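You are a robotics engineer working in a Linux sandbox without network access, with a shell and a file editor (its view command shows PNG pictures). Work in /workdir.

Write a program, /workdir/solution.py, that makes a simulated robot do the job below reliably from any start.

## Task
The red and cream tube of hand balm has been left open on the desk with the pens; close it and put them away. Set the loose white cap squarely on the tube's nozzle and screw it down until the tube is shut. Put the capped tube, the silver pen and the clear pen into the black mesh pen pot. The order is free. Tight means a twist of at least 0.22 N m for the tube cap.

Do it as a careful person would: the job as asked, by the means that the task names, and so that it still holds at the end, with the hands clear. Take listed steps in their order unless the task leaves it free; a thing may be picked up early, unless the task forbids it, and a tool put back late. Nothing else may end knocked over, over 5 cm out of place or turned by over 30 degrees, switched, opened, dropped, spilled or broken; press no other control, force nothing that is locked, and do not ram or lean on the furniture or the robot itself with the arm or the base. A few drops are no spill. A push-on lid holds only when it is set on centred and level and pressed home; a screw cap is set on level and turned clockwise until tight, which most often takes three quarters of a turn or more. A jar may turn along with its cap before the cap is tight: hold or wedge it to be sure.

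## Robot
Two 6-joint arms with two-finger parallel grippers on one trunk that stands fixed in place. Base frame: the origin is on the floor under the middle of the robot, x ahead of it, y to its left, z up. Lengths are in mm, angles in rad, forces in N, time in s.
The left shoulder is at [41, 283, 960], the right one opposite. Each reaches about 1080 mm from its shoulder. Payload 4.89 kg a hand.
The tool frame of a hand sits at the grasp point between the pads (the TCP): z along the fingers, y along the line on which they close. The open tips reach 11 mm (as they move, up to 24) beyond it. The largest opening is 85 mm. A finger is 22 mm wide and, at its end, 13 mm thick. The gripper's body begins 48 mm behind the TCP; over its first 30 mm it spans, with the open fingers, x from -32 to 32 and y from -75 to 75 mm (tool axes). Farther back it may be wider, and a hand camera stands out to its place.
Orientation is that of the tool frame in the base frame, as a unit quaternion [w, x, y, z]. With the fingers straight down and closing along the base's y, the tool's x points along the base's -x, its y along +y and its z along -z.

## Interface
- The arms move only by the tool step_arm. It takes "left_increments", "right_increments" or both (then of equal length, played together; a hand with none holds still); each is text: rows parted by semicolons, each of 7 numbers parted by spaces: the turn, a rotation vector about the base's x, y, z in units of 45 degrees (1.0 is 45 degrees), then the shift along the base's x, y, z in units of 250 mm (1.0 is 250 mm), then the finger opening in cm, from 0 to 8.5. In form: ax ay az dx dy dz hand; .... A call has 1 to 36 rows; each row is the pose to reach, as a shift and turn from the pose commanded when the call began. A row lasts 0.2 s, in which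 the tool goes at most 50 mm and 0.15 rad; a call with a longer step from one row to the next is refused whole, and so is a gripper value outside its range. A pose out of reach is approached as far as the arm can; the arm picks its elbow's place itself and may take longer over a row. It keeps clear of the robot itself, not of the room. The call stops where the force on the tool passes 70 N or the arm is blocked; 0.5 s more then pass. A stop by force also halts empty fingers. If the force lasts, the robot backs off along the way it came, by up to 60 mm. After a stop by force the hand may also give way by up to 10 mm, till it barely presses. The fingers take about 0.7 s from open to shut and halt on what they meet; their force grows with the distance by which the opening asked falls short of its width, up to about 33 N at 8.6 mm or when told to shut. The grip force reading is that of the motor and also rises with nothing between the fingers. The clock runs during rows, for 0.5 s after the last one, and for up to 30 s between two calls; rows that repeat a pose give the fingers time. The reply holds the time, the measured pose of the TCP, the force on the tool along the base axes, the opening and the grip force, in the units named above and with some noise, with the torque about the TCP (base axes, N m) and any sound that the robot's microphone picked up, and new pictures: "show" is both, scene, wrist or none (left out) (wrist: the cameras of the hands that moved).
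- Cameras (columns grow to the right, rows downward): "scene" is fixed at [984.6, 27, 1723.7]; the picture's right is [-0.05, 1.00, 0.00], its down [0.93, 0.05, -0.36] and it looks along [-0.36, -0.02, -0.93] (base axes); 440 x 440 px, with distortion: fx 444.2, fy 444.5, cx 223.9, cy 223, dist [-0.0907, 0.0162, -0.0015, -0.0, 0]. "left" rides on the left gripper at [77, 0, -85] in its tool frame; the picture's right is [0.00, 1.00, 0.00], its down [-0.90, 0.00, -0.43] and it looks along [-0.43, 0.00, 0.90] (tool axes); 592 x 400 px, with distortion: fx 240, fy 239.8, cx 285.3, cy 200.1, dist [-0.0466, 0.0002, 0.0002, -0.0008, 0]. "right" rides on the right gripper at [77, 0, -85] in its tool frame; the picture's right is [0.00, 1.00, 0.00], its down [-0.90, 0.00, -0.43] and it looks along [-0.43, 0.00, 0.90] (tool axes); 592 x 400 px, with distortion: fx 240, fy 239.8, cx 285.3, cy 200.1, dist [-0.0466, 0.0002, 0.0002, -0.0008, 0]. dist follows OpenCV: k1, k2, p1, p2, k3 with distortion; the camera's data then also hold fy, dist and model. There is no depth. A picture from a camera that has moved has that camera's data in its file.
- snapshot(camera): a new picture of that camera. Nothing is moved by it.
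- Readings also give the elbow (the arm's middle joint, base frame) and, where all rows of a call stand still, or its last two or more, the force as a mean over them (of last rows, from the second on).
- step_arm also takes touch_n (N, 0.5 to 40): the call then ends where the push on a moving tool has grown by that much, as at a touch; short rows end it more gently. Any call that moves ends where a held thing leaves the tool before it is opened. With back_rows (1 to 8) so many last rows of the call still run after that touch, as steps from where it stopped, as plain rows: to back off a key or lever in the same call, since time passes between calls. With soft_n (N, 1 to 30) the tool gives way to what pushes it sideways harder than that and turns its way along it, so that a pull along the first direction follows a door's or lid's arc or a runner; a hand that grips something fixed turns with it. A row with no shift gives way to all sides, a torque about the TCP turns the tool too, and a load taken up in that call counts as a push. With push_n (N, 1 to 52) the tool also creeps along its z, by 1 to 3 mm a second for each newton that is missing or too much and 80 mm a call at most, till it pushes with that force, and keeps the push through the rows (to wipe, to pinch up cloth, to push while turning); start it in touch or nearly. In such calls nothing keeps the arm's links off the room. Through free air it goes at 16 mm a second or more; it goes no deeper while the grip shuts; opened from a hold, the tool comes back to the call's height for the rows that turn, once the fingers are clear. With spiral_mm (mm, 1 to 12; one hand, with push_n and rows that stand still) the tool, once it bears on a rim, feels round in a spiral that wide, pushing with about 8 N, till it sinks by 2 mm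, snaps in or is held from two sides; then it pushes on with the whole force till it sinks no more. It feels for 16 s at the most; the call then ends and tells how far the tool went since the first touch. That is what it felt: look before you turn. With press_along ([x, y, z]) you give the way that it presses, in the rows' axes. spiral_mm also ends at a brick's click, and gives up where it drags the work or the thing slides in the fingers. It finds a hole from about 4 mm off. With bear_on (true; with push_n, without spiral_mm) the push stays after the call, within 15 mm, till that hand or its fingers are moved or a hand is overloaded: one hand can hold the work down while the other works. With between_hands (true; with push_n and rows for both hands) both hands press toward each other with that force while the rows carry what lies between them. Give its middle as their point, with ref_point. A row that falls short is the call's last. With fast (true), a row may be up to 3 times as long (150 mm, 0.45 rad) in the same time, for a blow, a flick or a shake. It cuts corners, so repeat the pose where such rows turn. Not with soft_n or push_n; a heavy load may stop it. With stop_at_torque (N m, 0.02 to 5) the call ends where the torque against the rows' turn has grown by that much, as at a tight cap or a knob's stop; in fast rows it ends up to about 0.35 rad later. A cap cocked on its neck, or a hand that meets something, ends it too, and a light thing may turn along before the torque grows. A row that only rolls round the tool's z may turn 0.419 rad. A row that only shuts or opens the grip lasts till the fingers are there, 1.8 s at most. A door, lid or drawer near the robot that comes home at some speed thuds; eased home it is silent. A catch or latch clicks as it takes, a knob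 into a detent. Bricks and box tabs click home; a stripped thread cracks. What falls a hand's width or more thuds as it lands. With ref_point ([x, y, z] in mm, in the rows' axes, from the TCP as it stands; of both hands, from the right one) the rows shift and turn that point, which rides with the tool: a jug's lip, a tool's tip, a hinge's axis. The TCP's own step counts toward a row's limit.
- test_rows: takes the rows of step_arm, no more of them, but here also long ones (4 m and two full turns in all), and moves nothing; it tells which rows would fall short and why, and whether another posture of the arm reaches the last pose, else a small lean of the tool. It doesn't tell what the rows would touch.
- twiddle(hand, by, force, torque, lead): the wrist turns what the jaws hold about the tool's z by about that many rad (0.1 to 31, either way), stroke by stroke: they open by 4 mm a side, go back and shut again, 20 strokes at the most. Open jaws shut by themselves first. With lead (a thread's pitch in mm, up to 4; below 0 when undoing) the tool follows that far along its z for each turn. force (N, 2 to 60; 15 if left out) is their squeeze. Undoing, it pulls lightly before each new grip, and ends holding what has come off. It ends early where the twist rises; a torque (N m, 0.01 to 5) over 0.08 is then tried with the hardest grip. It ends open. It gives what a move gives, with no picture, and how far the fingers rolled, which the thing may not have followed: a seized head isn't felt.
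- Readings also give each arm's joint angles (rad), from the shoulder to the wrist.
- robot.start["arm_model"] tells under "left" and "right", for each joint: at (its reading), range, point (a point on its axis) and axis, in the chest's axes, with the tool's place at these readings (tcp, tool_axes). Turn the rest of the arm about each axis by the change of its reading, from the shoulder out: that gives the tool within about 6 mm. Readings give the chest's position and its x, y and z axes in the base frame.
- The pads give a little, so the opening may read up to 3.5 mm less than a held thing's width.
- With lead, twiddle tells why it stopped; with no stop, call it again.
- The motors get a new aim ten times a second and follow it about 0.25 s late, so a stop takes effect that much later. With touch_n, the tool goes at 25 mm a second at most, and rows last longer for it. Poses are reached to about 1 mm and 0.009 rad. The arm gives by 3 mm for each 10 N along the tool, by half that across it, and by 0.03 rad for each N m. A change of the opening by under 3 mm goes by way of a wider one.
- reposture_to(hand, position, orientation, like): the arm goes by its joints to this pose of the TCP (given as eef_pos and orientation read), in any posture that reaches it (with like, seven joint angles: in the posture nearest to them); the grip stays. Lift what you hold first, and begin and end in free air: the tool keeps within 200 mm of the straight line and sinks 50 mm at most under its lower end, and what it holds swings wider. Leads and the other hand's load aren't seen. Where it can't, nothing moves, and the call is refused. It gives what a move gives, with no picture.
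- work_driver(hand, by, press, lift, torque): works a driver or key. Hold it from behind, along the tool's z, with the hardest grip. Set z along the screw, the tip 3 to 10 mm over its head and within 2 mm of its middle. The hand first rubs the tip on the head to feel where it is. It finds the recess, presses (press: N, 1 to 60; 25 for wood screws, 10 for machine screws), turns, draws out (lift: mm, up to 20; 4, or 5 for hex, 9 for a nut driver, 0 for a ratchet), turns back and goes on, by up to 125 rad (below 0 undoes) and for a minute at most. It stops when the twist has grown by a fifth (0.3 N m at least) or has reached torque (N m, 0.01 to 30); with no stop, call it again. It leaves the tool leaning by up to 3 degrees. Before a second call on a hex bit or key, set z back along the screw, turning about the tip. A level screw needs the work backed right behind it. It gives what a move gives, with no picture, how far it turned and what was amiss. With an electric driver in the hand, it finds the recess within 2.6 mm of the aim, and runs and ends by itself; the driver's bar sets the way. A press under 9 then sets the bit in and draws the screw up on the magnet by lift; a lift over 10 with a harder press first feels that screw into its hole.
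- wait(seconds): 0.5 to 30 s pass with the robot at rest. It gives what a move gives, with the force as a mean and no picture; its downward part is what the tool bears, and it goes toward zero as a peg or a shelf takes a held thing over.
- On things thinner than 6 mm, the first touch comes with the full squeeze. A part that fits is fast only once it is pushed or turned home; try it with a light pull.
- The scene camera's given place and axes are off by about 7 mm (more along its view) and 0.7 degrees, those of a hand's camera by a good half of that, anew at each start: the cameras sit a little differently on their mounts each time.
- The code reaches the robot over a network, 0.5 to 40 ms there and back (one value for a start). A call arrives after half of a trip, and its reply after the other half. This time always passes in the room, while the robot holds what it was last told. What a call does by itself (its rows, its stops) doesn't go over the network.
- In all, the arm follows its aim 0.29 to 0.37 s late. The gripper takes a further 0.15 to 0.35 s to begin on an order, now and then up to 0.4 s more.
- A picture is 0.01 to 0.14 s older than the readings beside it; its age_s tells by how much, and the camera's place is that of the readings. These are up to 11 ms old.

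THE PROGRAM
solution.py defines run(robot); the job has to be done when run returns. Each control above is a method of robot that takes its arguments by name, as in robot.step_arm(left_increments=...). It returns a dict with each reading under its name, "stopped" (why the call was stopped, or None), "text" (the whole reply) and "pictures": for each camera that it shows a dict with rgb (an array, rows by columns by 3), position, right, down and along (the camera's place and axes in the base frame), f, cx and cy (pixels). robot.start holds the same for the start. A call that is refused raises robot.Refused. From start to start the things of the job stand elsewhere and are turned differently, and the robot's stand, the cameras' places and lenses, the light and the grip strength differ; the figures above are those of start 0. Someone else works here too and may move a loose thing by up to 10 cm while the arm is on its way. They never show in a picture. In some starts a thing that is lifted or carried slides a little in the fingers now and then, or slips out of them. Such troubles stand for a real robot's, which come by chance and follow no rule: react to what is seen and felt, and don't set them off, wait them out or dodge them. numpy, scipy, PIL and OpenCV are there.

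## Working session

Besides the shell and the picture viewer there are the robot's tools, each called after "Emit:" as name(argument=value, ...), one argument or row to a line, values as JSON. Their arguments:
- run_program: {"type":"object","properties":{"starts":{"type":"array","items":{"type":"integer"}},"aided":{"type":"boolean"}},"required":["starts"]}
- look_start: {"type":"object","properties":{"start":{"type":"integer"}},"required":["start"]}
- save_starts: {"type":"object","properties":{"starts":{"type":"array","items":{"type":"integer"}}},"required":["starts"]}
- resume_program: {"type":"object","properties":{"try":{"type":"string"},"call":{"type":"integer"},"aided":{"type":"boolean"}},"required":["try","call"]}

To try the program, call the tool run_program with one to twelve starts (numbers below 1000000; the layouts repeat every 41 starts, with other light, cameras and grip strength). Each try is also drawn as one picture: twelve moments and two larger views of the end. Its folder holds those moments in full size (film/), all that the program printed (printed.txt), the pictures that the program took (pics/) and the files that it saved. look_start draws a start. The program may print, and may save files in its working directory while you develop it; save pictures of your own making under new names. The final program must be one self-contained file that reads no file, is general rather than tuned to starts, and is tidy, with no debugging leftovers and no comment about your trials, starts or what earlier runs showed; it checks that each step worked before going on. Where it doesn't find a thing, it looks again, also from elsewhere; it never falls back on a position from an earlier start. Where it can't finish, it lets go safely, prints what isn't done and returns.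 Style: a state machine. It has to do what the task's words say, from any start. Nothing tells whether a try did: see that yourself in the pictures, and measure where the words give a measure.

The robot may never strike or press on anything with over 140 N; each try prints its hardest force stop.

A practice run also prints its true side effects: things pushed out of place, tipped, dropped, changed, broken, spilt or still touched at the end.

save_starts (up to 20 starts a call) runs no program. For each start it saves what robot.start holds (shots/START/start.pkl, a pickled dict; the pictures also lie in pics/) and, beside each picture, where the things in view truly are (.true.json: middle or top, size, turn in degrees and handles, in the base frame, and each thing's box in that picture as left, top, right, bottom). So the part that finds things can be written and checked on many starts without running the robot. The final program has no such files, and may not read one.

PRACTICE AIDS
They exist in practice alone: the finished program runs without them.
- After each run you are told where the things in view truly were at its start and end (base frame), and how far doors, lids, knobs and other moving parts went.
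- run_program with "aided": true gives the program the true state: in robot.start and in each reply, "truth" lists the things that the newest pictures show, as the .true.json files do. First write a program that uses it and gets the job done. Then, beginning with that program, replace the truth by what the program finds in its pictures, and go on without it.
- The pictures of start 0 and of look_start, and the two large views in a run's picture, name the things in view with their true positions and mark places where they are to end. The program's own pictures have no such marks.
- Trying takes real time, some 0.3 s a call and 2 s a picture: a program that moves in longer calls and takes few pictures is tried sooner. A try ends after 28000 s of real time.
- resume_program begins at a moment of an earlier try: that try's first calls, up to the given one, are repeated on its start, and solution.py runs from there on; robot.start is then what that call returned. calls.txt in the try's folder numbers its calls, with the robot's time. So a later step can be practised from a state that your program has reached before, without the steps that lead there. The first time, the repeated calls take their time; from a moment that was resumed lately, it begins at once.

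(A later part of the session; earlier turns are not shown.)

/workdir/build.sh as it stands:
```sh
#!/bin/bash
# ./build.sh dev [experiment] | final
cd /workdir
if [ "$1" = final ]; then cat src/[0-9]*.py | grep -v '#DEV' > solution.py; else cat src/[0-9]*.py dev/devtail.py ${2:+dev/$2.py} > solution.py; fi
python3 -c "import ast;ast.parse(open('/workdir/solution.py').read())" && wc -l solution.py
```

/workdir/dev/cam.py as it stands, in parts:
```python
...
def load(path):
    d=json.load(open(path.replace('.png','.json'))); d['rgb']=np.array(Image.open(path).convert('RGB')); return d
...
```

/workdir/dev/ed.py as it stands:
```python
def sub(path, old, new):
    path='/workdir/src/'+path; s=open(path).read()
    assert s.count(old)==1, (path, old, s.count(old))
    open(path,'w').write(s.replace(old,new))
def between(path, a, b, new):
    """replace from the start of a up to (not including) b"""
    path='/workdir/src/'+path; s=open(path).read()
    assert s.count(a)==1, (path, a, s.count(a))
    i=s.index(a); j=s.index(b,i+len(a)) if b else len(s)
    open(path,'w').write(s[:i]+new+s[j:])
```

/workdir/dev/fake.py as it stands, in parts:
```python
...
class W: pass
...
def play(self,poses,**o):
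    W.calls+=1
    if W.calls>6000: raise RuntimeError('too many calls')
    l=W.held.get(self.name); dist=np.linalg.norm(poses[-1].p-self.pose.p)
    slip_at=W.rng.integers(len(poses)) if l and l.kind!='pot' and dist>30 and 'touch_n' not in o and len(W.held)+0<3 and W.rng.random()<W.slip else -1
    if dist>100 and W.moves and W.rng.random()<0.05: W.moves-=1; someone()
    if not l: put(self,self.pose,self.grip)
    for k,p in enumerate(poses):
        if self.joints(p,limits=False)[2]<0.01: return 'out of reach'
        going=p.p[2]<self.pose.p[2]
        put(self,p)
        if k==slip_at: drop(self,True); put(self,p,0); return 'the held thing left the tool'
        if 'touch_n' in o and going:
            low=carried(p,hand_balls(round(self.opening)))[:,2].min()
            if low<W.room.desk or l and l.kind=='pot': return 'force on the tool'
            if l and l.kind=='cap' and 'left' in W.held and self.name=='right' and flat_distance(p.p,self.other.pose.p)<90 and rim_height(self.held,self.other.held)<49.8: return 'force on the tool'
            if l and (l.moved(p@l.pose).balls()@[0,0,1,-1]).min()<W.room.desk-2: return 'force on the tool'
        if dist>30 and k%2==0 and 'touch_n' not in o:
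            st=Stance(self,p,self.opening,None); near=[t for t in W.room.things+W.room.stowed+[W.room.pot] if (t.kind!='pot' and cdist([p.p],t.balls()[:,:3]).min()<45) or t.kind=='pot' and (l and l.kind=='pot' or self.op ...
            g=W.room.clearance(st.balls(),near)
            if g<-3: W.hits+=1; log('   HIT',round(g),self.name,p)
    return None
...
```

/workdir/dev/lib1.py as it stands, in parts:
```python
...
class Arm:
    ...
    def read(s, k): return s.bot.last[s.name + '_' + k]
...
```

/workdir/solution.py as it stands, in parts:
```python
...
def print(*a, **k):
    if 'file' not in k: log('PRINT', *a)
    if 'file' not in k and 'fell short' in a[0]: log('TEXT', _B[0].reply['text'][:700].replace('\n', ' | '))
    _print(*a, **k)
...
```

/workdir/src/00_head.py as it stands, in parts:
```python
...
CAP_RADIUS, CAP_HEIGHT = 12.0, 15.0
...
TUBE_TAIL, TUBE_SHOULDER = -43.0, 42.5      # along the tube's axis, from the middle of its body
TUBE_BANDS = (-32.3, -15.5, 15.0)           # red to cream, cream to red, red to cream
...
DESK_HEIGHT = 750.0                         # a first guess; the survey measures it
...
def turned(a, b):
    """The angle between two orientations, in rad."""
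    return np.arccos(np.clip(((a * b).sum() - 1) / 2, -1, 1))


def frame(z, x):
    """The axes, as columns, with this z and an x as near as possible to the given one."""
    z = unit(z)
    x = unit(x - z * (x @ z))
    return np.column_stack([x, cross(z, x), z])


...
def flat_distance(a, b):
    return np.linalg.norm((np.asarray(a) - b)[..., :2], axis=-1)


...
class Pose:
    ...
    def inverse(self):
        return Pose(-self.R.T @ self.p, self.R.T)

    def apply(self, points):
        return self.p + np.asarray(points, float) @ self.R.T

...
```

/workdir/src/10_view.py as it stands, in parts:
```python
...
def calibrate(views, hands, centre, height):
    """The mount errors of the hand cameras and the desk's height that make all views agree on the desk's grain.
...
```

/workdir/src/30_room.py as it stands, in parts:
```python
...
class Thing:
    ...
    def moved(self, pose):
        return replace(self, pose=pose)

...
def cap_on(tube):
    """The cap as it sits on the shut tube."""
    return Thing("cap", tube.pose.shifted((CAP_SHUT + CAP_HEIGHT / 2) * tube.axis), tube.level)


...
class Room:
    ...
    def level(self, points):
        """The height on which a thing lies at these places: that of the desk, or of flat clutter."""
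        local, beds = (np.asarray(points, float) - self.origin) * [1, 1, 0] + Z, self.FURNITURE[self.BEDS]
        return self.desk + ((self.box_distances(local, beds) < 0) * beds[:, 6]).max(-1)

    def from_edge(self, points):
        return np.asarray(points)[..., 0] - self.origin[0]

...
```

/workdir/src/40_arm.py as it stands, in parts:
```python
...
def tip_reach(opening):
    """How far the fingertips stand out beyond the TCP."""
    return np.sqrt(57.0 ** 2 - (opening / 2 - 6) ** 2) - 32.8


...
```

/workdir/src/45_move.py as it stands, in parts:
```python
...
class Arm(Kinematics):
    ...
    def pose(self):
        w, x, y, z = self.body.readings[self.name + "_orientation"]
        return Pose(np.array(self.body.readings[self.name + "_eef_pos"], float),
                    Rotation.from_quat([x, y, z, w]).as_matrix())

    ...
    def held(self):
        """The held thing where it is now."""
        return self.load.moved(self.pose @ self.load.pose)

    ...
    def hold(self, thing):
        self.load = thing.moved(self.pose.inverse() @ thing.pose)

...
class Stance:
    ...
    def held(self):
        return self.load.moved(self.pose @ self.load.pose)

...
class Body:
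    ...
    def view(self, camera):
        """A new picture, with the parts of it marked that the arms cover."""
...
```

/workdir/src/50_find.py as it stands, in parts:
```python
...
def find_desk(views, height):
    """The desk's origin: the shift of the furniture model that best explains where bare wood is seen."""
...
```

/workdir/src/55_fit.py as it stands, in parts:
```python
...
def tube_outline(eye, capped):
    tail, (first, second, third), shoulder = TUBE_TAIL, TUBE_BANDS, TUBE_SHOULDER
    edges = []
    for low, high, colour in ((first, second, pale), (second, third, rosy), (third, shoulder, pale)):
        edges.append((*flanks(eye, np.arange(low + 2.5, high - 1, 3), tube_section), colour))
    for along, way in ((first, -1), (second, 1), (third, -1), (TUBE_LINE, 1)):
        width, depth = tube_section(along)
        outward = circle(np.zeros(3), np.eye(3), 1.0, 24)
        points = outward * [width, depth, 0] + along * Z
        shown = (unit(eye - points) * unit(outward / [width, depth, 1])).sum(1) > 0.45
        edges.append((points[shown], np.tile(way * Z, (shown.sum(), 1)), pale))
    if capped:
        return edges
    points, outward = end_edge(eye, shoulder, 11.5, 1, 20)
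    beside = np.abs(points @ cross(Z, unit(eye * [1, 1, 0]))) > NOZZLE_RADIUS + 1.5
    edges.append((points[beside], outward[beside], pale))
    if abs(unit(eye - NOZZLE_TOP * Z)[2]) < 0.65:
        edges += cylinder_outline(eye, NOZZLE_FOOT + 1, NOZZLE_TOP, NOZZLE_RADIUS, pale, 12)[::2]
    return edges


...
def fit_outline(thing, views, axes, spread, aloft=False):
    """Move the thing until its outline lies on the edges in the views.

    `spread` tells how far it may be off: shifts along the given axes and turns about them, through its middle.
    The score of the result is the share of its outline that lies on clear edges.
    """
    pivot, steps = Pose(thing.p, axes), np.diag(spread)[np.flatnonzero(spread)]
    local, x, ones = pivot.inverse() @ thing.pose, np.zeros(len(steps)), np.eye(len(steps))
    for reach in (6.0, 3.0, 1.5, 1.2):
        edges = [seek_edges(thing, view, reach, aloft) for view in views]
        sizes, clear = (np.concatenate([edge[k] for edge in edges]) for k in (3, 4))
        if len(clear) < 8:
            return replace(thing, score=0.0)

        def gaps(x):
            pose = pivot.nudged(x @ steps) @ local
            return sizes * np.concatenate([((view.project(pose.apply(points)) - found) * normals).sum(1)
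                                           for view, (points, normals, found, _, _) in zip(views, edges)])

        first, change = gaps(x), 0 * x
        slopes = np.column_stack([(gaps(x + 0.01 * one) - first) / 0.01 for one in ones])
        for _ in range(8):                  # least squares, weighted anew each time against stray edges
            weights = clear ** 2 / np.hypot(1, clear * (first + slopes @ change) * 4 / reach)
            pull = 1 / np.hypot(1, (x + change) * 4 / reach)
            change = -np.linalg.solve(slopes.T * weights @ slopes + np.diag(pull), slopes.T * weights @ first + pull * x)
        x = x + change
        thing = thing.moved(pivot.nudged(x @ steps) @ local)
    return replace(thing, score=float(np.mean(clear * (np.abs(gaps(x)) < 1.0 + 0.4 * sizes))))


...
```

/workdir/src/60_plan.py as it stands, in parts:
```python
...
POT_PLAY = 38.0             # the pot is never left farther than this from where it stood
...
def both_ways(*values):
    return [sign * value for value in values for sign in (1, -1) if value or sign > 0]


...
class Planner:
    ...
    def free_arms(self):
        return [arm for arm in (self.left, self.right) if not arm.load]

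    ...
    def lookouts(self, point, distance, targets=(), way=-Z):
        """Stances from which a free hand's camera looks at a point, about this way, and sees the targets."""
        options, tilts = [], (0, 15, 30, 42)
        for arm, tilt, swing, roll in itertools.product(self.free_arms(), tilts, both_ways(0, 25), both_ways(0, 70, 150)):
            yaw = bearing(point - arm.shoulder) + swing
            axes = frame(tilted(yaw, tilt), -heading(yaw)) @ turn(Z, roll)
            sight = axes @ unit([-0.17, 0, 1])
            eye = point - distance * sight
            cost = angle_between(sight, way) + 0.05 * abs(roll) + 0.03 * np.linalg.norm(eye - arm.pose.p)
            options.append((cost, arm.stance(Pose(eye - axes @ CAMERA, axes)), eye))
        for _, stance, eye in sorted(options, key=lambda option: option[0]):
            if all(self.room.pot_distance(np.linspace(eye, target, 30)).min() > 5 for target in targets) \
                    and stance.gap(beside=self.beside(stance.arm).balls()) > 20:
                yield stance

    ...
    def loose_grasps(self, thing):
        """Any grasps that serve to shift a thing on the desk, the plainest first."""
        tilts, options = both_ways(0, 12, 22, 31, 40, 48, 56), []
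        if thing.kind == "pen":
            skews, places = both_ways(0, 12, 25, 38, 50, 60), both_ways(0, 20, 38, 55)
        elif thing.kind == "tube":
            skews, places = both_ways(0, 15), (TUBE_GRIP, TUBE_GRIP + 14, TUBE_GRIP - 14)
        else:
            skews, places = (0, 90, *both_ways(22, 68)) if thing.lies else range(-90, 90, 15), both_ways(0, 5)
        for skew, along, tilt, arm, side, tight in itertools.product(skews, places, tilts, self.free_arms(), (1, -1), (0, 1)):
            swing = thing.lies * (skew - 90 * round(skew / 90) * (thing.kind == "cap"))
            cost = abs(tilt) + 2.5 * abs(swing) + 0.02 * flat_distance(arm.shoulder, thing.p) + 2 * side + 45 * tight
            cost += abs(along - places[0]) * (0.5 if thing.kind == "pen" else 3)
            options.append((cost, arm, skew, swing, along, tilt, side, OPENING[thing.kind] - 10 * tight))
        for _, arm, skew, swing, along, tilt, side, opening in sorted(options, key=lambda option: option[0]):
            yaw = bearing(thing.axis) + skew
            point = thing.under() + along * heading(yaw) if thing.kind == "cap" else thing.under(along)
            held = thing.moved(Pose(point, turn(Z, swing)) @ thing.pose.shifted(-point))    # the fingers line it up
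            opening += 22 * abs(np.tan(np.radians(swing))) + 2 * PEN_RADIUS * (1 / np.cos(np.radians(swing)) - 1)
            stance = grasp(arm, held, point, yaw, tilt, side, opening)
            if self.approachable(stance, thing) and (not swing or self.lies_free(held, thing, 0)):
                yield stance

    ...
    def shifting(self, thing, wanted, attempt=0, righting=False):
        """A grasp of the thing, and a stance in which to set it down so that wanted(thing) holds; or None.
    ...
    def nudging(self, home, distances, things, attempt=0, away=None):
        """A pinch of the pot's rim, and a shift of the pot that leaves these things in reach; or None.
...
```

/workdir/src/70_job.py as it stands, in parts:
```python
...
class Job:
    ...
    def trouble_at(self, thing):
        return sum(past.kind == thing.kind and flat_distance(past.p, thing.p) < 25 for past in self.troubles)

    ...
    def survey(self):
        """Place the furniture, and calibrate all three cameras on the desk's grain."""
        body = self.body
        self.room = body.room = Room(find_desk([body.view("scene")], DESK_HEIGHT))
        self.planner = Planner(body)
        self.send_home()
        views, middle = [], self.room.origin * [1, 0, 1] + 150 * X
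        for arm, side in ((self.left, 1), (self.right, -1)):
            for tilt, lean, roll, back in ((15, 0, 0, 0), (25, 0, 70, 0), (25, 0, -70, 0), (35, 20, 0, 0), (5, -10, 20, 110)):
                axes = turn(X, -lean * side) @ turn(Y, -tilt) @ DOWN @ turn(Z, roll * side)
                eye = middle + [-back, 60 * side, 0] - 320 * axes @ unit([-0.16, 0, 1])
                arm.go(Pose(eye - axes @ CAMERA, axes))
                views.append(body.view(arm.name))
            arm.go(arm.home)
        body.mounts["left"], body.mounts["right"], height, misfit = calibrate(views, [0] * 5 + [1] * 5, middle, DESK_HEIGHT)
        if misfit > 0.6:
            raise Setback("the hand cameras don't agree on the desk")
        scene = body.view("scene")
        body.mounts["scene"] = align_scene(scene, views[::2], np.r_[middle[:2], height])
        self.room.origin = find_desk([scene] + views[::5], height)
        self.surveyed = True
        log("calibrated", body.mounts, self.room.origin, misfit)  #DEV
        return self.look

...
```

Emit:
run_program(
  starts=[24,26,28,29,3],
  aided=true,
)

```text
start 24: the program ran to its end; ended at 609 s after 312 calls; force stops 0; side effects: none; picture: runs/032_start24/film.png
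truly, at the start (base frame, mm): hand balm tube middle [899.0, 93.0, 759.0], turned -1.0 degrees; pen pot middle [853.0, -20.0, 802.0], turned 156.0 degrees; silver pen middle [970.0, -58.0, 758.0], turned -90.0 degrees; clear pen middle [1033.0, -19.0, 758.0], turned -63.0 degrees; tube cap middle [870.0, 180.0, 760.0], turned -90.0 degrees
truly, at the end (base frame, mm): hand balm tube middle [851.0, -44.0, 799.0], turned -2.0 degrees; pen pot middle [852.0, -25.0, 802.0], turned 152.0 degrees; silver pen middle [852.0, 1.0, 825.0], turned 92.0 degrees; clear pen middle [874.0, -37.0, 829.0], turned -36.0 degrees
truly, parts that move: volume knob turns from 0 (shut) to 270 (open) degrees: 0 at the start, 0 to 0 on the way, 0 at the end; mic gain knob turns from 0 (shut) to 270 (open) degrees: 0 at the start, 0 to 0 on the way, 0 at the end; line gain knob turns from 0 (shut) to 270 (open) degrees: 0 at the start, 0 to 0 on the way, 0 at the end; monitor screen turns from 0 (shut) to 16 (open) degrees: -0 at the start, -0 to -0 on the way, -0 at the end; monitor dimmer button slides from 0 (shut) to 2 (open) mm: -0 at the start, -0 to -0 on the way, -0 at the end; mouse click button slides from 0 (shut) to 1 (open) mm: -0 at the start, -0 to -0 on the way, -0 at the end; laptop second ctrl key slides from 0 (shut) to 1 (open) mm: -0 at the start, -0 to -0 on the way, -0 at the end; laptop fn key slides from 0 (shut) to 1 (open) mm: -0 at the start, -0 to -0 on the way, -0 at the end
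Setback: the left hand was stopped: stopped in row 7 (left hand): the held thing left the tool; the commanded pose is now the measured one.
Setback: the left hand was stopped: stopped in row 7 (left hand): the held thing left the tool; the commanded pose is now the measured one.
Setback: the right hand was stopped: stopped in row 11 (right hand): the held thing left the tool; the commanded pose is now the measured one.
Done: the shut tube and both pens are in the pot.

start 26: the program ran to its end; ended at 499 s after 241 calls; force stops 0; side effects: none; picture: runs/032_start26/film.png
truly, at the start (base frame, mm): hand balm tube middle [849.0, 43.0, 759.0], turned -1.0 degrees; pen pot middle [804.0, -233.0, 802.0], turned -79.0 degrees; silver pen middle [889.0, -153.0, 758.0], turned 87.0 degrees; clear pen middle [1017.0, -91.0, 758.0], turned 31.0 degrees
truly, at the end (base frame, mm): hand balm tube middle [820.0, -244.0, 799.0], turned 62.0 degrees; pen pot middle [810.0, -238.0, 802.0], turned -72.0 degrees; silver pen middle [813.0, -213.0, 824.0], turned 66.0 degrees; clear pen middle [809.0, -253.0, 822.0], turned -48.0 degrees; tube cap middle [831.0, -249.0, 851.0], turned -17.0 degrees
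truly, parts that move: volume knob turns from 0 (shut) to 270 (open) degrees: 0 at the start, 0 to 0 on the way, 0 at the end; monitor screen turns from 0 (shut) to 16 (open) degrees: -0 at the start, -0 to -0 on the way, -0 at the end; mic gain knob turns from 0 (shut) to 270 (open) degrees: 0 at the start, 0 to 0 on the way, 0 at the end; laptop second ctrl key slides from 0 (shut) to 1 (open) mm: -0 at the start, -0 to -0 on the way, -0 at the end; line gain knob turns from 0 (shut) to 270 (open) degrees: 0 at the start, 0 to 0 on the way, 0 at the end; laptop fn key slides from 0 (shut) to 1 (open) mm: -0 at the start, -0 to -0 on the way, -0 at the end; laptop second shift key slides from 0 (shut) to 1 (open) mm: -0 at the start, -0 to -0 on the way, -0 at the end; laptop second alt key slides from 0 (shut) to 1 (open) mm: -0 at the start, -0 to -0 on the way, -0 at the end
Done: the shut tube and both pens are in the pot.

start 28: the program ran to its end; ended at 510 s after 241 calls; force stops 0; side effects: none; picture: runs/032_start28/film.png
truly, at the start (base frame, mm): hand balm tube middle [849.0, 143.0, 759.0], turned -1.0 degrees; pen pot middle [843.0, -55.0, 802.0], turned 0.0 degrees; silver pen middle [965.0, 93.0, 758.0], turned -49.0 degrees; clear pen middle [935.0, 231.0, 758.0], turned 113.0 degrees; tube cap middle [820.0, 230.0, 760.0], turned -90.0 degrees; laptop space key middle [840.0, 567.0, 766.0], slid to -0.0 (shut 0.0, open 1.0); laptop second alt key middle [887.0, 515.0, 766.0], slid to -0.0 (shut 0.0, open 1.0); laptop fn key middle [906.0, 494.0, 766.0], slid to -0.0 (shut 0.0, open 1.0); laptop alt key middle [795.0, 618.0, 766.0], slid to -0.0 (shut 0.0, open 1.0); black laptop middle [852.0, 565.0, 759.0],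 turned -48.0 degrees; laptop letter n key middle [864.0, 569.0, 766.0], slid to -0.0 (shut 0.0, open 1.0); laptop letter m key middle [876.0, 555.0, 766.0], slid to -0.0 (shut 0.0, open 1.0); laptop letter b key middle [851.0, 583.0, 766.0], slid to -0.0 (shut 0.0, open 1.0); laptop comma key middle [889.0, 541.0, 766.0], slid to -0.0 (shut 0.0, open 1.0); laptop sys key middle [780.0, 636.0, 766.0], slid to -0.0 (shut 0.0, open 1.0); laptop letter v key middle [839.0, 598.0, 766.0], slid to -0.0 (shut 0.0, open 1.0)
truly, at the end (base frame, mm): hand balm tube middle [847.0, -72.0, 799.0], turned 10.0 degrees; pen pot middle [843.0, -56.0, 802.0], turned -1.0 degrees; silver pen middle [868.0, -62.0, 825.0], turned -23.0 degrees; clear pen middle [832.0, -32.0, 830.0], turned 129.0 degrees
truly, parts that move: laptop space key slides from 0 (shut) to 1 (open) mm: -0 at the start, -0 to -0 on the way, -0 at the end; laptop second alt key slides from 0 (shut) to 1 (open) mm: -0 at the start, -0 to -0 on the way, -0 at the end; laptop fn key slides from 0 (shut) to 1 (open) mm: -0 at the start, -0 to -0 on the way, -0 at the end; laptop alt key slides from 0 (shut) to 1 (open) mm: -0 at the start, -0 to -0 on the way, -0 at the end; laptop letter n key slides from 0 (shut) to 1 (open) mm: -0 at the start, -0 to -0 on the way, -0 at the end; laptop letter m key slides from 0 (shut) to 1 (open) mm: -0 at the start, -0 to -0 on the way, -0 at the end; laptop letter b key slides from 0 (shut) to 1 (open) mm: -0 at the start, -0 to -0 on the way, -0 at the end; laptop comma key slides from 0 (shut) to 1 (open) mm: -0 at the start, -0 to -0 on the way, -0 at the end
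Setback: the pen is no longer where it was.
Done: the shut tube and both pens are in the pot.

start 29: the program ran to its end; ended at 524 s after 260 calls; force stops 0; side effects: none; picture: runs/032_start29/film.png
truly, at the start (base frame, mm): hand balm tube middle [799.0, 43.0, 759.0], turned -1.0 degrees; pen pot middle [716.0, -83.0, 802.0], turned -155.0 degrees; silver pen middle [862.0, -230.0, 758.0], turned 79.0 degrees; clear pen middle [935.0, 26.0, 758.0], turned -3.0 degrees; tube cap middle [770.0, 130.0, 760.0], turned -90.0 degrees; bench side speaker level knob middle [911.0, -512.0, 970.0], turned to 135.0 degrees (shut 0.0, open 270.0)
truly, at the end (base frame, mm): hand balm tube middle [739.0, -85.0, 799.0], turned 88.0 degrees; pen pot middle [720.0, -85.0, 802.0], turned -155.0 degrees; silver pen middle [736.0, -66.0, 824.0], turned 33.0 degrees; clear pen middle [736.0, -104.0, 830.0], turned -35.0 degrees; tube cap middle [745.0, -85.0, 853.0], turned 34.0 degrees; laptop sys key middle [729.0, 536.0, 766.0], slid to -0.0 (shut 0.0, open 1.0); laptop ctrl key middle [712.0, 555.0, 766.0], slid to -0.0 (shut 0.0, open 1.0)
truly, parts that move: bench side speaker level knob turns from 0 (shut) to 270 (open) degrees: 135 at the start, 135 to 135 on the way, 135 at the end; volume knob turns from 0 (shut) to 270 (open) degrees: 0 at the start, 0 to 0 on the way, 0 at the end; monitor screen turns from 0 (shut) to 16 (open) degrees: -0 at the start, -0 to -0 on the way, -0 at the end; mic gain knob turns from 0 (shut) to 270 (open) degrees: 0 at the start, 0 to 0 on the way, 0 at the end; laptop second ctrl key slides from 0 (shut) to 1 (open) mm: -0 at the start, -0 to -0 on the way, -0 at the end; line gain knob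 turns from 0 (shut) to 270 (open) degrees: 0 at the start, 0 to 0 on the way, 0 at the end; laptop fn key slides from 0 (shut) to 1 (open) mm: -0 at the start, -0 to -0 on the way, -0 at the end; laptop second shift key slides from 0 (shut) to 1 (open) mm: -0 at the start, -0 to -0 on the way, -0 at the end
Setback: the right hand was stopped: stopped in row 7 (right hand): the held thing left the tool; the commanded pose is now the measured one.
Setback: the left hand was stopped: stopped in row 8 (left hand): the held thing left the tool; the commanded pose is now the measured one.
Done: the shut tube and both pens are in the pot.

start 3: the program ran to its end; ended at 522 s after 259 calls; force stops 0; side effects: none; picture: runs/032_start3/film.png
truly, at the start (base frame, mm): hand balm tube middle [899.0, 93.0, 759.0], turned -1.0 degrees; pen pot middle [820.0, -186.0, 802.0], turned -168.0 degrees; silver pen middle [986.0, -39.0, 758.0], turned -153.0 degrees; clear pen middle [1004.0, 180.0, 758.0], turned -71.0 degrees
truly, at the end (base frame, mm): hand balm tube middle [829.0, -186.0, 793.0], turned 87.0 degrees; pen pot middle [821.0, -187.0, 802.0], turned -167.0 degrees; silver pen middle [815.0, -204.0, 818.0], turned -42.0 degrees; clear pen middle [826.0, -161.0, 834.0], turned -142.0 degrees; tube cap middle [800.0, -183.0, 838.0], turned 40.0 degrees
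truly, parts that move: volume knob turns from 0 (shut) to 270 (open) degrees: 0 at the start, 0 to 0 on the way, 0 at the end; mic gain knob turns from 0 (shut) to 270 (open) degrees: 0 at the start, 0 to 0 on the way, 0 at the end; line gain knob turns from 0 (shut) to 270 (open) degrees: 0 at the start, 0 to 0 on the way, 0 at the end; mouse click button slides from 0 (shut) to 1 (open) mm: -0 at the start, -0 to -0 on the way, -0 at the end; silver pen button slides from 0 (shut) to 4 (open) mm: -0 at the start, -0 to -0 on the way, -0 at the end; monitor dimmer button slides from 0 (shut) to 2 (open) mm: -0 at the start, -0 to -0 on the way, -0 at the end; monitor screen turns from 0 (shut) to 16 (open) degrees: -0 at the start, -0 to -0 on the way, -0 at the end; monitor brighter button slides from 0 (shut) to 2 (open) mm: -0 at the start, -0 to -0 on the way, -0 at the end
Setback: the left hand was stopped: stopped in row 8 (left hand): the held thing left the tool; the commanded pose is now the measured one.
Done: the shut tube and both pens are in the pot.
```

```bash
cd /workdir/dev; for s in 24 26 28 29 3; do echo $s; grep -E "stroke|twist |rim |SLIP" ../runs/032_start$s/log.txt | grep -v "call\|twiddle" | cut -c1-200; done; cat rep.py; python3 rep.py 032_start28
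```

```text
24
[47 91s] SLIP <cap [801.9 102.9 800.6] ax 124/1 s 1.00> seam 0 edge 49 high 48
[93 173s] SLIP <tube [898.4  91.3 803.8] ax -92/82 s 0.85> seam -2 edge 145 high 51
[147 289s] rim 45.72 0.99 [-0.  -0.  53.2]
[163 317s] stroke 33 stopped in row 6 (right hand): the torque grew by the amount asked; th 0.09 24.00 14.70 True
[257 491s] SLIP <pen [895.9 -20.7 888.7] ax -68/72 s 1.00 L162> seam 30 edge 143 high 136
26
[101 210s] rim 45.65 0.90 [ 0.   0.  53.2]
[117 240s] stroke 33 stopped in row 13 (right hand): the torque grew by the amount asked; t 0.26 23.60 15.20 True
28
[101 216s] rim 45.24 0.93 [ 0.  -0.  52.7]
[115 243s] stroke 33 stopped in row 9 (right hand): the torque grew by the amount asked; th 0.16 23.70 15.10 True
29
[82 173s] rim 46.08 0.90 [-0.1  0.  53.6]
[98 199s] stroke 33 stopped in row 4 (right hand): the torque grew by the amount asked; th 0.01 24.00 15.10 True
[132 262s] SLIP <pen [ 861.4 -227.   802. ] ax 78/90 s 1.00 L149> seam 168 edge 210 high 50
[178 351s] SLIP <pen [921.9  26.7 801.1] ax -41/94 s 1.00 L162> seam 49 edge 271 high 49
3
[115 232s] rim 45.45 0.88 [ 0.1  0.  53. ]
[130 263s] stroke 33 stopped in row 13 (right hand): the torque grew by the amount asked; t 0.24 24.30 15.10 True
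[195 391s] SLIP <pen [901.9 178.2 799.5] ax -106/90 s 1.00 L162> seam -16 edge 149 high 47
# truth against belief for every snap of a run
from load import *
NAMES={'hand balm tube':'tube','tube cap':'cap','silver pen':'silver','clear pen':'clear','pen pot':'pot'}
def report(run,lo=0,hi=9999):
    last={}
    for f in sorted(glob.glob(f'/workdir/runs/{run}/snap_*.pkl')):
        n=int(f.split('snap_')[1][:3]); d=pickle.load(open(f,'rb')); st=unplain(d['state']); out=[]
        for t in d['truth'] or []:
            k=NAMES.get(t['name'])
            if not k: continue
            c=np.array(t['centre']); held=False
            for h in ('left','right'):
                l=st[h]
                if l and l.kind==('pen' if k in('silver','clear') else k):
                    q=tool(d,h).inverse().apply(c)
                    if np.linalg.norm(q-l.p)<45:
                        w=l.moved(tool(d,h)@l.pose); held=True
                        out.append(f'{k} in {h} err{(q-l.p).round(1)} tilt {t["tilt"]}/{angle_between(w.axis,Z):.0f}')
            if not held and (k not in last or np.linalg.norm(last[k]-c)>2.5): out.append(f'{k}@{c.astype(int)}y{t["yaw"]:.0f}t{t["tilt"]}')
            last[k]=c
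        if out and lo<=n<=hi: print(n,d['cam'][0],'; '.join(out))
if __name__=='__main__': report(sys.argv[1],*map(int,sys.argv[2:]))
1 s tube@[849 143 759]y-1t82; pot@[843 -55 802]y0t0; silver@[965  93 758]y-49t0; clear@[935 231 758]y113t0; cap@[820 230 760]y-90t0
55 l cap@[778 126 760]y-90t0
72 r tube in left err[-0.4  0.4  0.2] tilt 83/82
87 r tube in left err[0.3 0.4 0. ] tilt 17/16; cap in right err[ 0.2 -0.1 -0.2] tilt 17/16
88 l tube in left err[0.3 0.4 0. ] tilt 17/16; cap in right err[ 0.2 -0.1 -0.2] tilt 17/16
91 l tube in left err[ 0.1  1.2 -0.6] tilt 17/17; cap in right err[ 0.8 -0.3 -0.1] tilt 17/17
92 r tube in left err[ 0.1  1.2 -0.6] tilt 17/17; cap in right err[ 0.8 -0.3 -0.1] tilt 17/17
95 l tube in left err[-0.3  0.6 -0.4] tilt 17/17; cap in right err[ 0.  -0.4 -0.3] tilt 17/17
100 l tube in left err[-0.6  1.  -1.3] tilt 18/17; cap@[833  72 871]y-66t18
101 r tube in left err[-0.6  1.  -1.3] tilt 18/17
109 l tube in left err[ 0.1  0.7 -0.1] tilt 16/16; tube in right err[-0.1  1.4 -0.2] tilt 16/16; cap@[836  78 887]y22t16
125 s tube in right err[-0.3  1.  -0.3] tilt 14/12; cap@[854 -71 962]y-36t14
126 l tube in right err[-0.3  1.  -0.3] tilt 14/12
127 r tube in right err[-0.3  1.  -0.3] tilt 14/12
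133 s tube@[849 -68 799]y23t10
137 l cap@[852 -77 852]y-32t10
140 l clear@[836 232 758]y62t0
162 s clear in left err[2.7 0.6 1.7] tilt 85/11
163 l clear in left err[2.7 0.6 1.7] tilt 85/11
164 r clear in left err[2.7 0.6 1.7] tilt 85/11
171 s clear@[839 -29 830]y100t83
193 s silver@[904 129 758]y-120t0
209 s silver in left err[2.1 0.3 0.7] tilt 82/11; clear@[831 -31 830]y129t89
210 l silver in left err[2.1 0.3 0.7] tilt 82/11
211 r silver in left err[2.1 0.3 0.7] tilt 82/11
218 s tube@[847 -72 799]y10t8; silver@[868 -62 825]y-23t82
222 r cap@[848 -80 852]y-45t8
```

```bash
cd /workdir; awk 'length>120 && !/#DEV/ {print FILENAME":"FNR": "$0}' src/*.py; python3 -m pyflakes --version; python3 -m pycodestyle --version; ./build.sh final; python3 - <<'E'
import ast,re
s=open('/workdir/solution.py').read(); t=ast.parse(s)
names=set()
for n in ast.walk(t):
    if isinstance(n,(ast.FunctionDef,ast.ClassDef)): names.add(n.name)
    if isinstance(n,ast.Assign):
        for x in n.targets:
            for y in ast.walk(x):
                if isinstance(y,ast.Name) and y.id.isupper(): names.add(y.id)
                if isinstance(y,ast.Attribute): names.add(y.attr)
    if isinstance(n,(ast.Import,ast.ImportFrom)):
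        for a in n.names: names.add(a.asname or a.name)
print([n for n in names if len(re.findall(r'\b'+n+r'\b',s))<2])
# unused locals / args
for f in ast.walk(t):
    if isinstance(f,ast.FunctionDef):
        st={x.id for x in ast.walk(f) if isinstance(x,ast.Name) and isinstance(x.ctx,ast.Store)}|{a.arg for a in f.args.args}
        ld={x.id for x in ast.walk(f) if isinstance(x,ast.Name) and isinstance(x.ctx,ast.Load)}
        u=st-ld-{'_','self'}
        if u: print(f.name,u)
print('log' , re.findall(r'\blog\(.*',s)[:20])
E
```

```text
src/55_fit.py:106:         offset = offsets[best] + step * np.clip(0.5 * (before - after) / np.minimum(before + after - 2 * peak, -1e-6), -1, 1)
src/55_fit.py:137:             change = -np.linalg.solve(slopes.T * weights @ slopes + np.diag(pull), slopes.T * weights @ first + pull * x)
src/55_fit.py:162:     """The cap, turned end for end if need be, or None if no end is in view. Its mouth is a rim round a darker inside."""
src/60_plan.py:67:         for arm, tilt, swing, roll in itertools.product(self.free_arms(), tilts, both_ways(0, 25), both_ways(0, 70, 150)):
src/60_plan.py:169:         leans, rolls = ((12, 18, 24), (0, 180, 30, 150, -30, -150)) if load.kind == "tube" else ((11,), range(0, 360, 20))
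src/60_plan.py:222:         for skew, along, tilt, arm, side, tight in itertools.product(skews, places, tilts, self.free_arms(), (1, -1), (0, 1)):
src/60_plan.py:331:             cost = flat_distance(place, held.p) + 40 * turned(pose.R, arm.pose.R) + 1.5 * max(0, 130 - room.from_edge(place))
src/70_job.py:47:             for tilt, lean, roll, back in ((15, 0, 0, 0), (25, 0, 70, 0), (25, 0, -70, 0), (35, 20, 0, 0), (5, -10, 20, 110)):
src/70_job.py:53:         body.mounts["left"], body.mounts["right"], height, misfit = calibrate(views, [0] * 5 + [1] * 5, middle, DESK_HEIGHT)
src/70_job.py:267:             self.plan = self.trouble_at(target) < self.HOPELESS and planner.shifting(target, test, self.trouble_at(target))
src/70_job.py:272:             self.plan = planner.nudging(self.pot_place, (POT_PLAY, 70, 100), [thing], self.trouble_at(thing), away=thing)
src/70_job.py:355:         return Pose(tube.pose.apply([*aside, height + CAP_HEIGHT / 2]), frame(tube.axis, level.R[:, 0])) @ cap.pose.inverse()
src/70_job.py:419:             right.hold(replace(cap_on(left.held), pose=Pose(right.pose.apply([0, 0, tip_reach(2 * CAP_RADIUS) - 5]), left.held.pose.R)))
2156 solution.py
['__matmul__']
tube_outline {'tail'}
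log ['log(rgb + 8.0), -1, 0)', 'log(rgb.sum(-1) + 20), (0, 0), scale)', 'log(top.rgb.min(-1) + 8) + greyness(top.rgb))', 'log(rgb.max(-1) + 8), (15, 1))']
python3.13: No module named pyflakes
python3.13: No module named pycodestyle
```

```bash
cd /workdir/dev; python3 - <<'E'
from ed import *
sub('55_fit.py', """        offset = offsets[best] + step * np.clip(0.5 * (before - after) / np.minimum(before + after - 2 * peak, -1e-6), -1, 1)
""", """        bend = np.minimum(before + after - 2 * peak, -1e-6)
        offset = offsets[best] + step * np.clip(0.5 * (before - after) / bend, -1, 1)
""")
sub('55_fit.py', """            weights = clear ** 2 / np.hypot(1, clear * (first + slopes @ change) * 4 / reach)
""", """            weighted = slopes.T * clear ** 2 / np.hypot(1, clear * (first + slopes @ change) * 4 / reach)
""")
sub('55_fit.py', "np.linalg.solve(slopes.T * weights @ slopes + np.diag(pull), slopes.T * weights @ first + pull * x)", "np.linalg.solve(weighted @ slopes + np.diag(pull), weighted @ first + pull * x)")
sub('55_fit.py', "The cap, turned end for end if need be, or None if no end is in view. Its mouth is a rim round a darker inside.", "The cap, turned end for end if need be, or None if no end is seen. Its mouth is a rim round a dark inside.")
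sub('55_fit.py', "    tail, (first, second, third), shoulder = TUBE_TAIL, TUBE_BANDS, TUBE_SHOULDER\n", "    (first, second, third), shoulder = TUBE_BANDS, TUBE_SHOULDER\n")
sub('60_plan.py', """        options, tilts = [], (0, 15, 30, 42)
        for arm, tilt, swing, roll in itertools.product(self.free_arms(), tilts, both_ways(0, 25), both_ways(0, 70, 150)):
""", """        options, tilts, swings, rolls = [], (0, 15, 30, 42), both_ways(0, 25), both_ways(0, 70, 150)
        for arm, tilt, swing, roll in itertools.product(self.free_arms(), tilts, swings, rolls):
""")
sub('60_plan.py', """        leans, rolls = ((12, 18, 24), (0, 180, 30, 150, -30, -150)) if load.kind == "tube" else ((11,), range(0, 360, 20))
""", """        leans = (12, 18, 24) if load.kind == "tube" else (11,)
        rolls = (0, 180, 30, 150, -30, -150) if load.kind == "tube" else range(0, 360, 20)
""")
sub('60_plan.py', """        for skew, along, tilt, arm, side, tight in itertools.product(skews, places, tilts, self.free_arms(), (1, -1), (0, 1)):
""", """        for skew, along, tilt, arm, side, tight in itertools.product(skews, places, tilts, arms, (1, -1), (0, 1)):
""")
sub('60_plan.py', "        tilts, options = both_ways(0, 12, 22, 31, 40, 48, 56), []\n", "        tilts, arms, options = both_ways(0, 12, 22, 31, 40, 48, 56), self.free_arms(), []\n")
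sub('60_plan.py', """            cost = flat_distance(place, held.p) + 40 * turned(pose.R, arm.pose.R) + 1.5 * max(0, 130 - room.from_edge(place))
            options.append((cost, place, yaw, pose))
""", """            cost = flat_distance(place, held.p) + 40 * turned(pose.R, arm.pose.R)
            options.append((cost + 1.5 * max(0, 130 - room.from_edge(place)), place, yaw, pose))
""")
sub('70_job.py', """        for arm, side in ((self.left, 1), (self.right, -1)):
            for tilt, lean, roll, back in ((15, 0, 0, 0), (25, 0, 70, 0), (25, 0, -70, 0), (35, 20, 0, 0), (5, -10, 20, 110)):
""", """        slants = (15, 0, 0, 0), (25, 0, 70, 0), (25, 0, -70, 0), (35, 20, 0, 0), (5, -10, 20, 110)
        for arm, side in ((self.left, 1), (self.right, -1)):
            for tilt, lean, roll, back in slants:
""")
sub('70_job.py', """        body.mounts["left"], body.mounts["right"], height, misfit = calibrate(views, [0] * 5 + [1] * 5, middle, DESK_HEIGHT)
""", """        hands = [0] * len(slants) + [1] * len(slants)
        body.mounts["left"], body.mounts["right"], height, misfit = calibrate(views, hands, middle, DESK_HEIGHT)
""")
sub('70_job.py', "find_desk([scene] + views[::5], height)", "find_desk([scene] + views[::len(slants)], height)")
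sub('70_job.py', """            self.plan = self.trouble_at(target) < self.HOPELESS and planner.shifting(target, test, self.trouble_at(target))
""", """            attempt = self.trouble_at(target)
            self.plan = attempt < self.HOPELESS and planner.shifting(target, test, attempt)
""")
sub('70_job.py', """            self.plan = planner.nudging(self.pot_place, (POT_PLAY, 70, 100), [thing], self.trouble_at(thing), away=thing)
""", """            self.plan = planner.nudging(self.pot_place, (POT_PLAY, 70, 100), [thing], self.trouble_at(thing), thing)
""")
sub('70_job.py', """        return Pose(tube.pose.apply([*aside, height + CAP_HEIGHT / 2]), frame(tube.axis, level.R[:, 0])) @ cap.pose.inverse()
""", """        middle = tube.pose.apply([*aside, height + CAP_HEIGHT / 2])
        return Pose(middle, frame(tube.axis, level.R[:, 0])) @ cap.pose.inverse()
""")
sub('70_job.py', """            right.hold(replace(cap_on(left.held), pose=Pose(right.pose.apply([0, 0, tip_reach(2 * CAP_RADIUS) - 5]), left.held.pose.R)))
""", """            middle = right.pose.apply([0, 0, tip_reach(2 * CAP_RADIUS) + 5 - CAP_HEIGHT / 2])
            right.hold(cap_on(left.held).moved(Pose(middle, left.held.pose.R)))
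""")
E
grep -n "def around_cap" -A4 ../src/70_job.py; grep -n "def over_nozzle" -A8 ../src/60_plan.py
```

```text
393:    def around_cap(self, height, sideways=False):
394-        """Bring the open right fingers down beside the cap, to this far over its rim."""
395-        self.right.settle(self.planner.over_nozzle(self.left.held, self.left.pose, CAP_SHUT + height, sideways))
396-
397-    def screw(self):
89:    def over_nozzle(tube, palm, height, sideways=False):
90-        """The right hand on the tube's axis, with its fingertips at this place on it.
91-
92-        Its camera is opposite the left palm, or else looks at the tube from the robot's side.
93-        """
94-        axes = frame(-tube.axis, cross(palm.z, Z) if sideways else palm.z)
95-        return Pose(tube.at(height + tip_reach(2 * CAP_RADIUS)), axes)
96-
97-    @staticmethod
```

```bash
cd /workdir/dev; python3 - <<'E'
from ed import *
sub('70_job.py', "tip_reach(2 * CAP_RADIUS) + 5 - CAP_HEIGHT / 2])", "tip_reach(2 * CAP_RADIUS) - 5])")
s=open('fake.py').read()
s=s.replace("    if W.calls>6000: raise RuntimeError('too many calls')\n","    if W.calls>6000: raise RuntimeError('too many calls')\n    if 'stop_at_torque' in o: return 'the torque grew'\n")
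open('fake.py','w').write(s)
E
awk 'length>120 && !/#DEV/ {print FILENAME":"FNR": "$0}' ../src/*.py; nproc; sed -n 110,175p fake.py; cd ..; ./build.sh final; grep -n -B3 -A2 '^# -----' solution.py | head -80; tail -c 200 solution.py | cat -A | tail -6
```

```text
2
measure_pen.debug=[0,0]
def fit_cap(th,*a):
    t=nearest(th,15); return replace(t,score=1.) if t else replace(th,score=0)
def face_cap(c,v): return c
face_cap.debug=[]
def fit_outline(th,*a,**k): return replace(th,score=1.)
def measure_rim(*a,**k): return 45.5
def spot_pot(*a): return replace(W.room.pot)
def spot_things(v,room,*a):
    if room.things: return []
    return [lying('pen',t.at(W.rng.normal(0,7)),bearing(t.axis)%180,room.desk,length=153,score=.45) if t.kind=='pen' else replace(t,score=1.) for t in W.room.things]
def Map(*a): return len(W.room.stowed)
def shows_more(a,b): return b>a
def survey(self):
    self.room=self.body.room=Room(W.room.origin); self.planner=Planner(self.body); self.surveyed=True; self.send_home(); return self.look
Job.survey=survey
def true_room(s,tr=true_room):
    global truth
    k,truth=truth,true_of
    try: return tr(s)
    finally: truth=k
def trial(seed,slip=None,moves=None):
    LOG.clear(); W.rng=np.random.default_rng(seed); s=seed%30
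    W.room=true_room(s); W.held={}; W.capped=False; W.calls=W.hits=0; p0=W.room.pot.p
    W.slip=[0,.1,.25][seed//30%3] if slip is None else slip; W.moves=[3,2,1][seed//30%3] if moves is None else moves
    job=Job(FakeRobot(start(s))); W.body=job.body; t=time.time()
    try: job.run()
    except Exception: LOG.append(traceback.format_exc())
    ok=len(W.room.stowed)==3 and W.capped and not W.held
    sb=[l[15:] for l in LOG if l.startswith('PRINT Setb') and 'left the tool' not in l]
    open(f'/tmp/fake_{seed}.txt','w').write('\n'.join(l for l in LOG if not l.startswith(('STATE','again','touch','grip','pot ','pre ','set ','twid','tube in','cap in','lowered'))))
    builtins.print(seed,'ok  ' if ok else 'FAIL',f'{time.time()-t:.0f}s calls {W.calls} slips {sum("SLIP" in l for l in LOG)} hits {W.hits} nudges {sum(l.startswith("nudge") for l in LOG)} shifts {sum(l.startswith("shift") for l in LOG)} pot {flat_distance(W.room.pot.p,job.pot_place):.0f}',{k[:34]:sb.count(k) for k in sb},'' if 'Done' in LOG[-1] else LOG[-1][-150:],flush=True)
if __name__=='__main__':
    for seed in (range(*map(int,ARG[0].split(':'))) if ':' in ARG[0] else map(int,ARG)): trial(seed)
2163 solution.py
40-    """A step did not go as planned; the state machine recovers and looks again."""
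41-
42-
43:# ---------------------------------------------------------------------------------------------------- geometry
44-
45-def unit(v):
--
122-        return self.R[:, 2]
123-
124-
125:# ---------------------------------------------------------------------------------------------------- pictures
126-
127-class View:
--
273-    return mount
274-
275-
276:# ---------------------------------------------------------------------------------------------------- the room
277-
278-@dataclass(eq=False)
--
472-        return (gaps - radii).min()
473-
474-
475:# ---------------------------------------------------------------------------------------------------- the arms
476-
477-CAMERA = np.array([77.0, 0.0, -85.0])       # in the tool's axes
--
821-        return view
822-
823-
824:# ---------------------------------------------------------------------------------------------------- finding
825-
826-class Map:
--
1022-    return ((gain > 0.3) * after.disc(len(gain) * after.step - 1)).sum() * after.step ** 2 > 30
1023-
1024-
1025:# ---------------------------------------------------------------------------------------------------- measuring
1026-#
1027-# An outline is a list of (points, outward, colour): points in the thing's own axes that should lie on an edge in the
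--
1243-                 length=count * STRIP, score=pen.score)
1244-
1245-
1246:# ---------------------------------------------------------------------------------------------------- planning
1247-
1248-TUBE_PITCH = 6.0            # the held tube leans away from the palm, which keeps the hand's camera off the cap
--
1602-        return True
1603-
1604-
1605:# ---------------------------------------------------------------------------------------------------- the job
1606-
1607-class Job:
        undone = self.undone()$
        print(f"Not done: {'; '.join(undone)}." if undone else "Done: the shut tube and both pens are in the pot.")$
$
$
def run(robot):$
    Job(robot).run()$
```

```bash
cd /workdir/dev; cp ../solution.py final_v1.py; (OMP_NUM_THREADS=1 nohup python3 fake.py 90:180:3 > /tmp/fake_a.log 2>&1 &)
```

```text
(no output)
```

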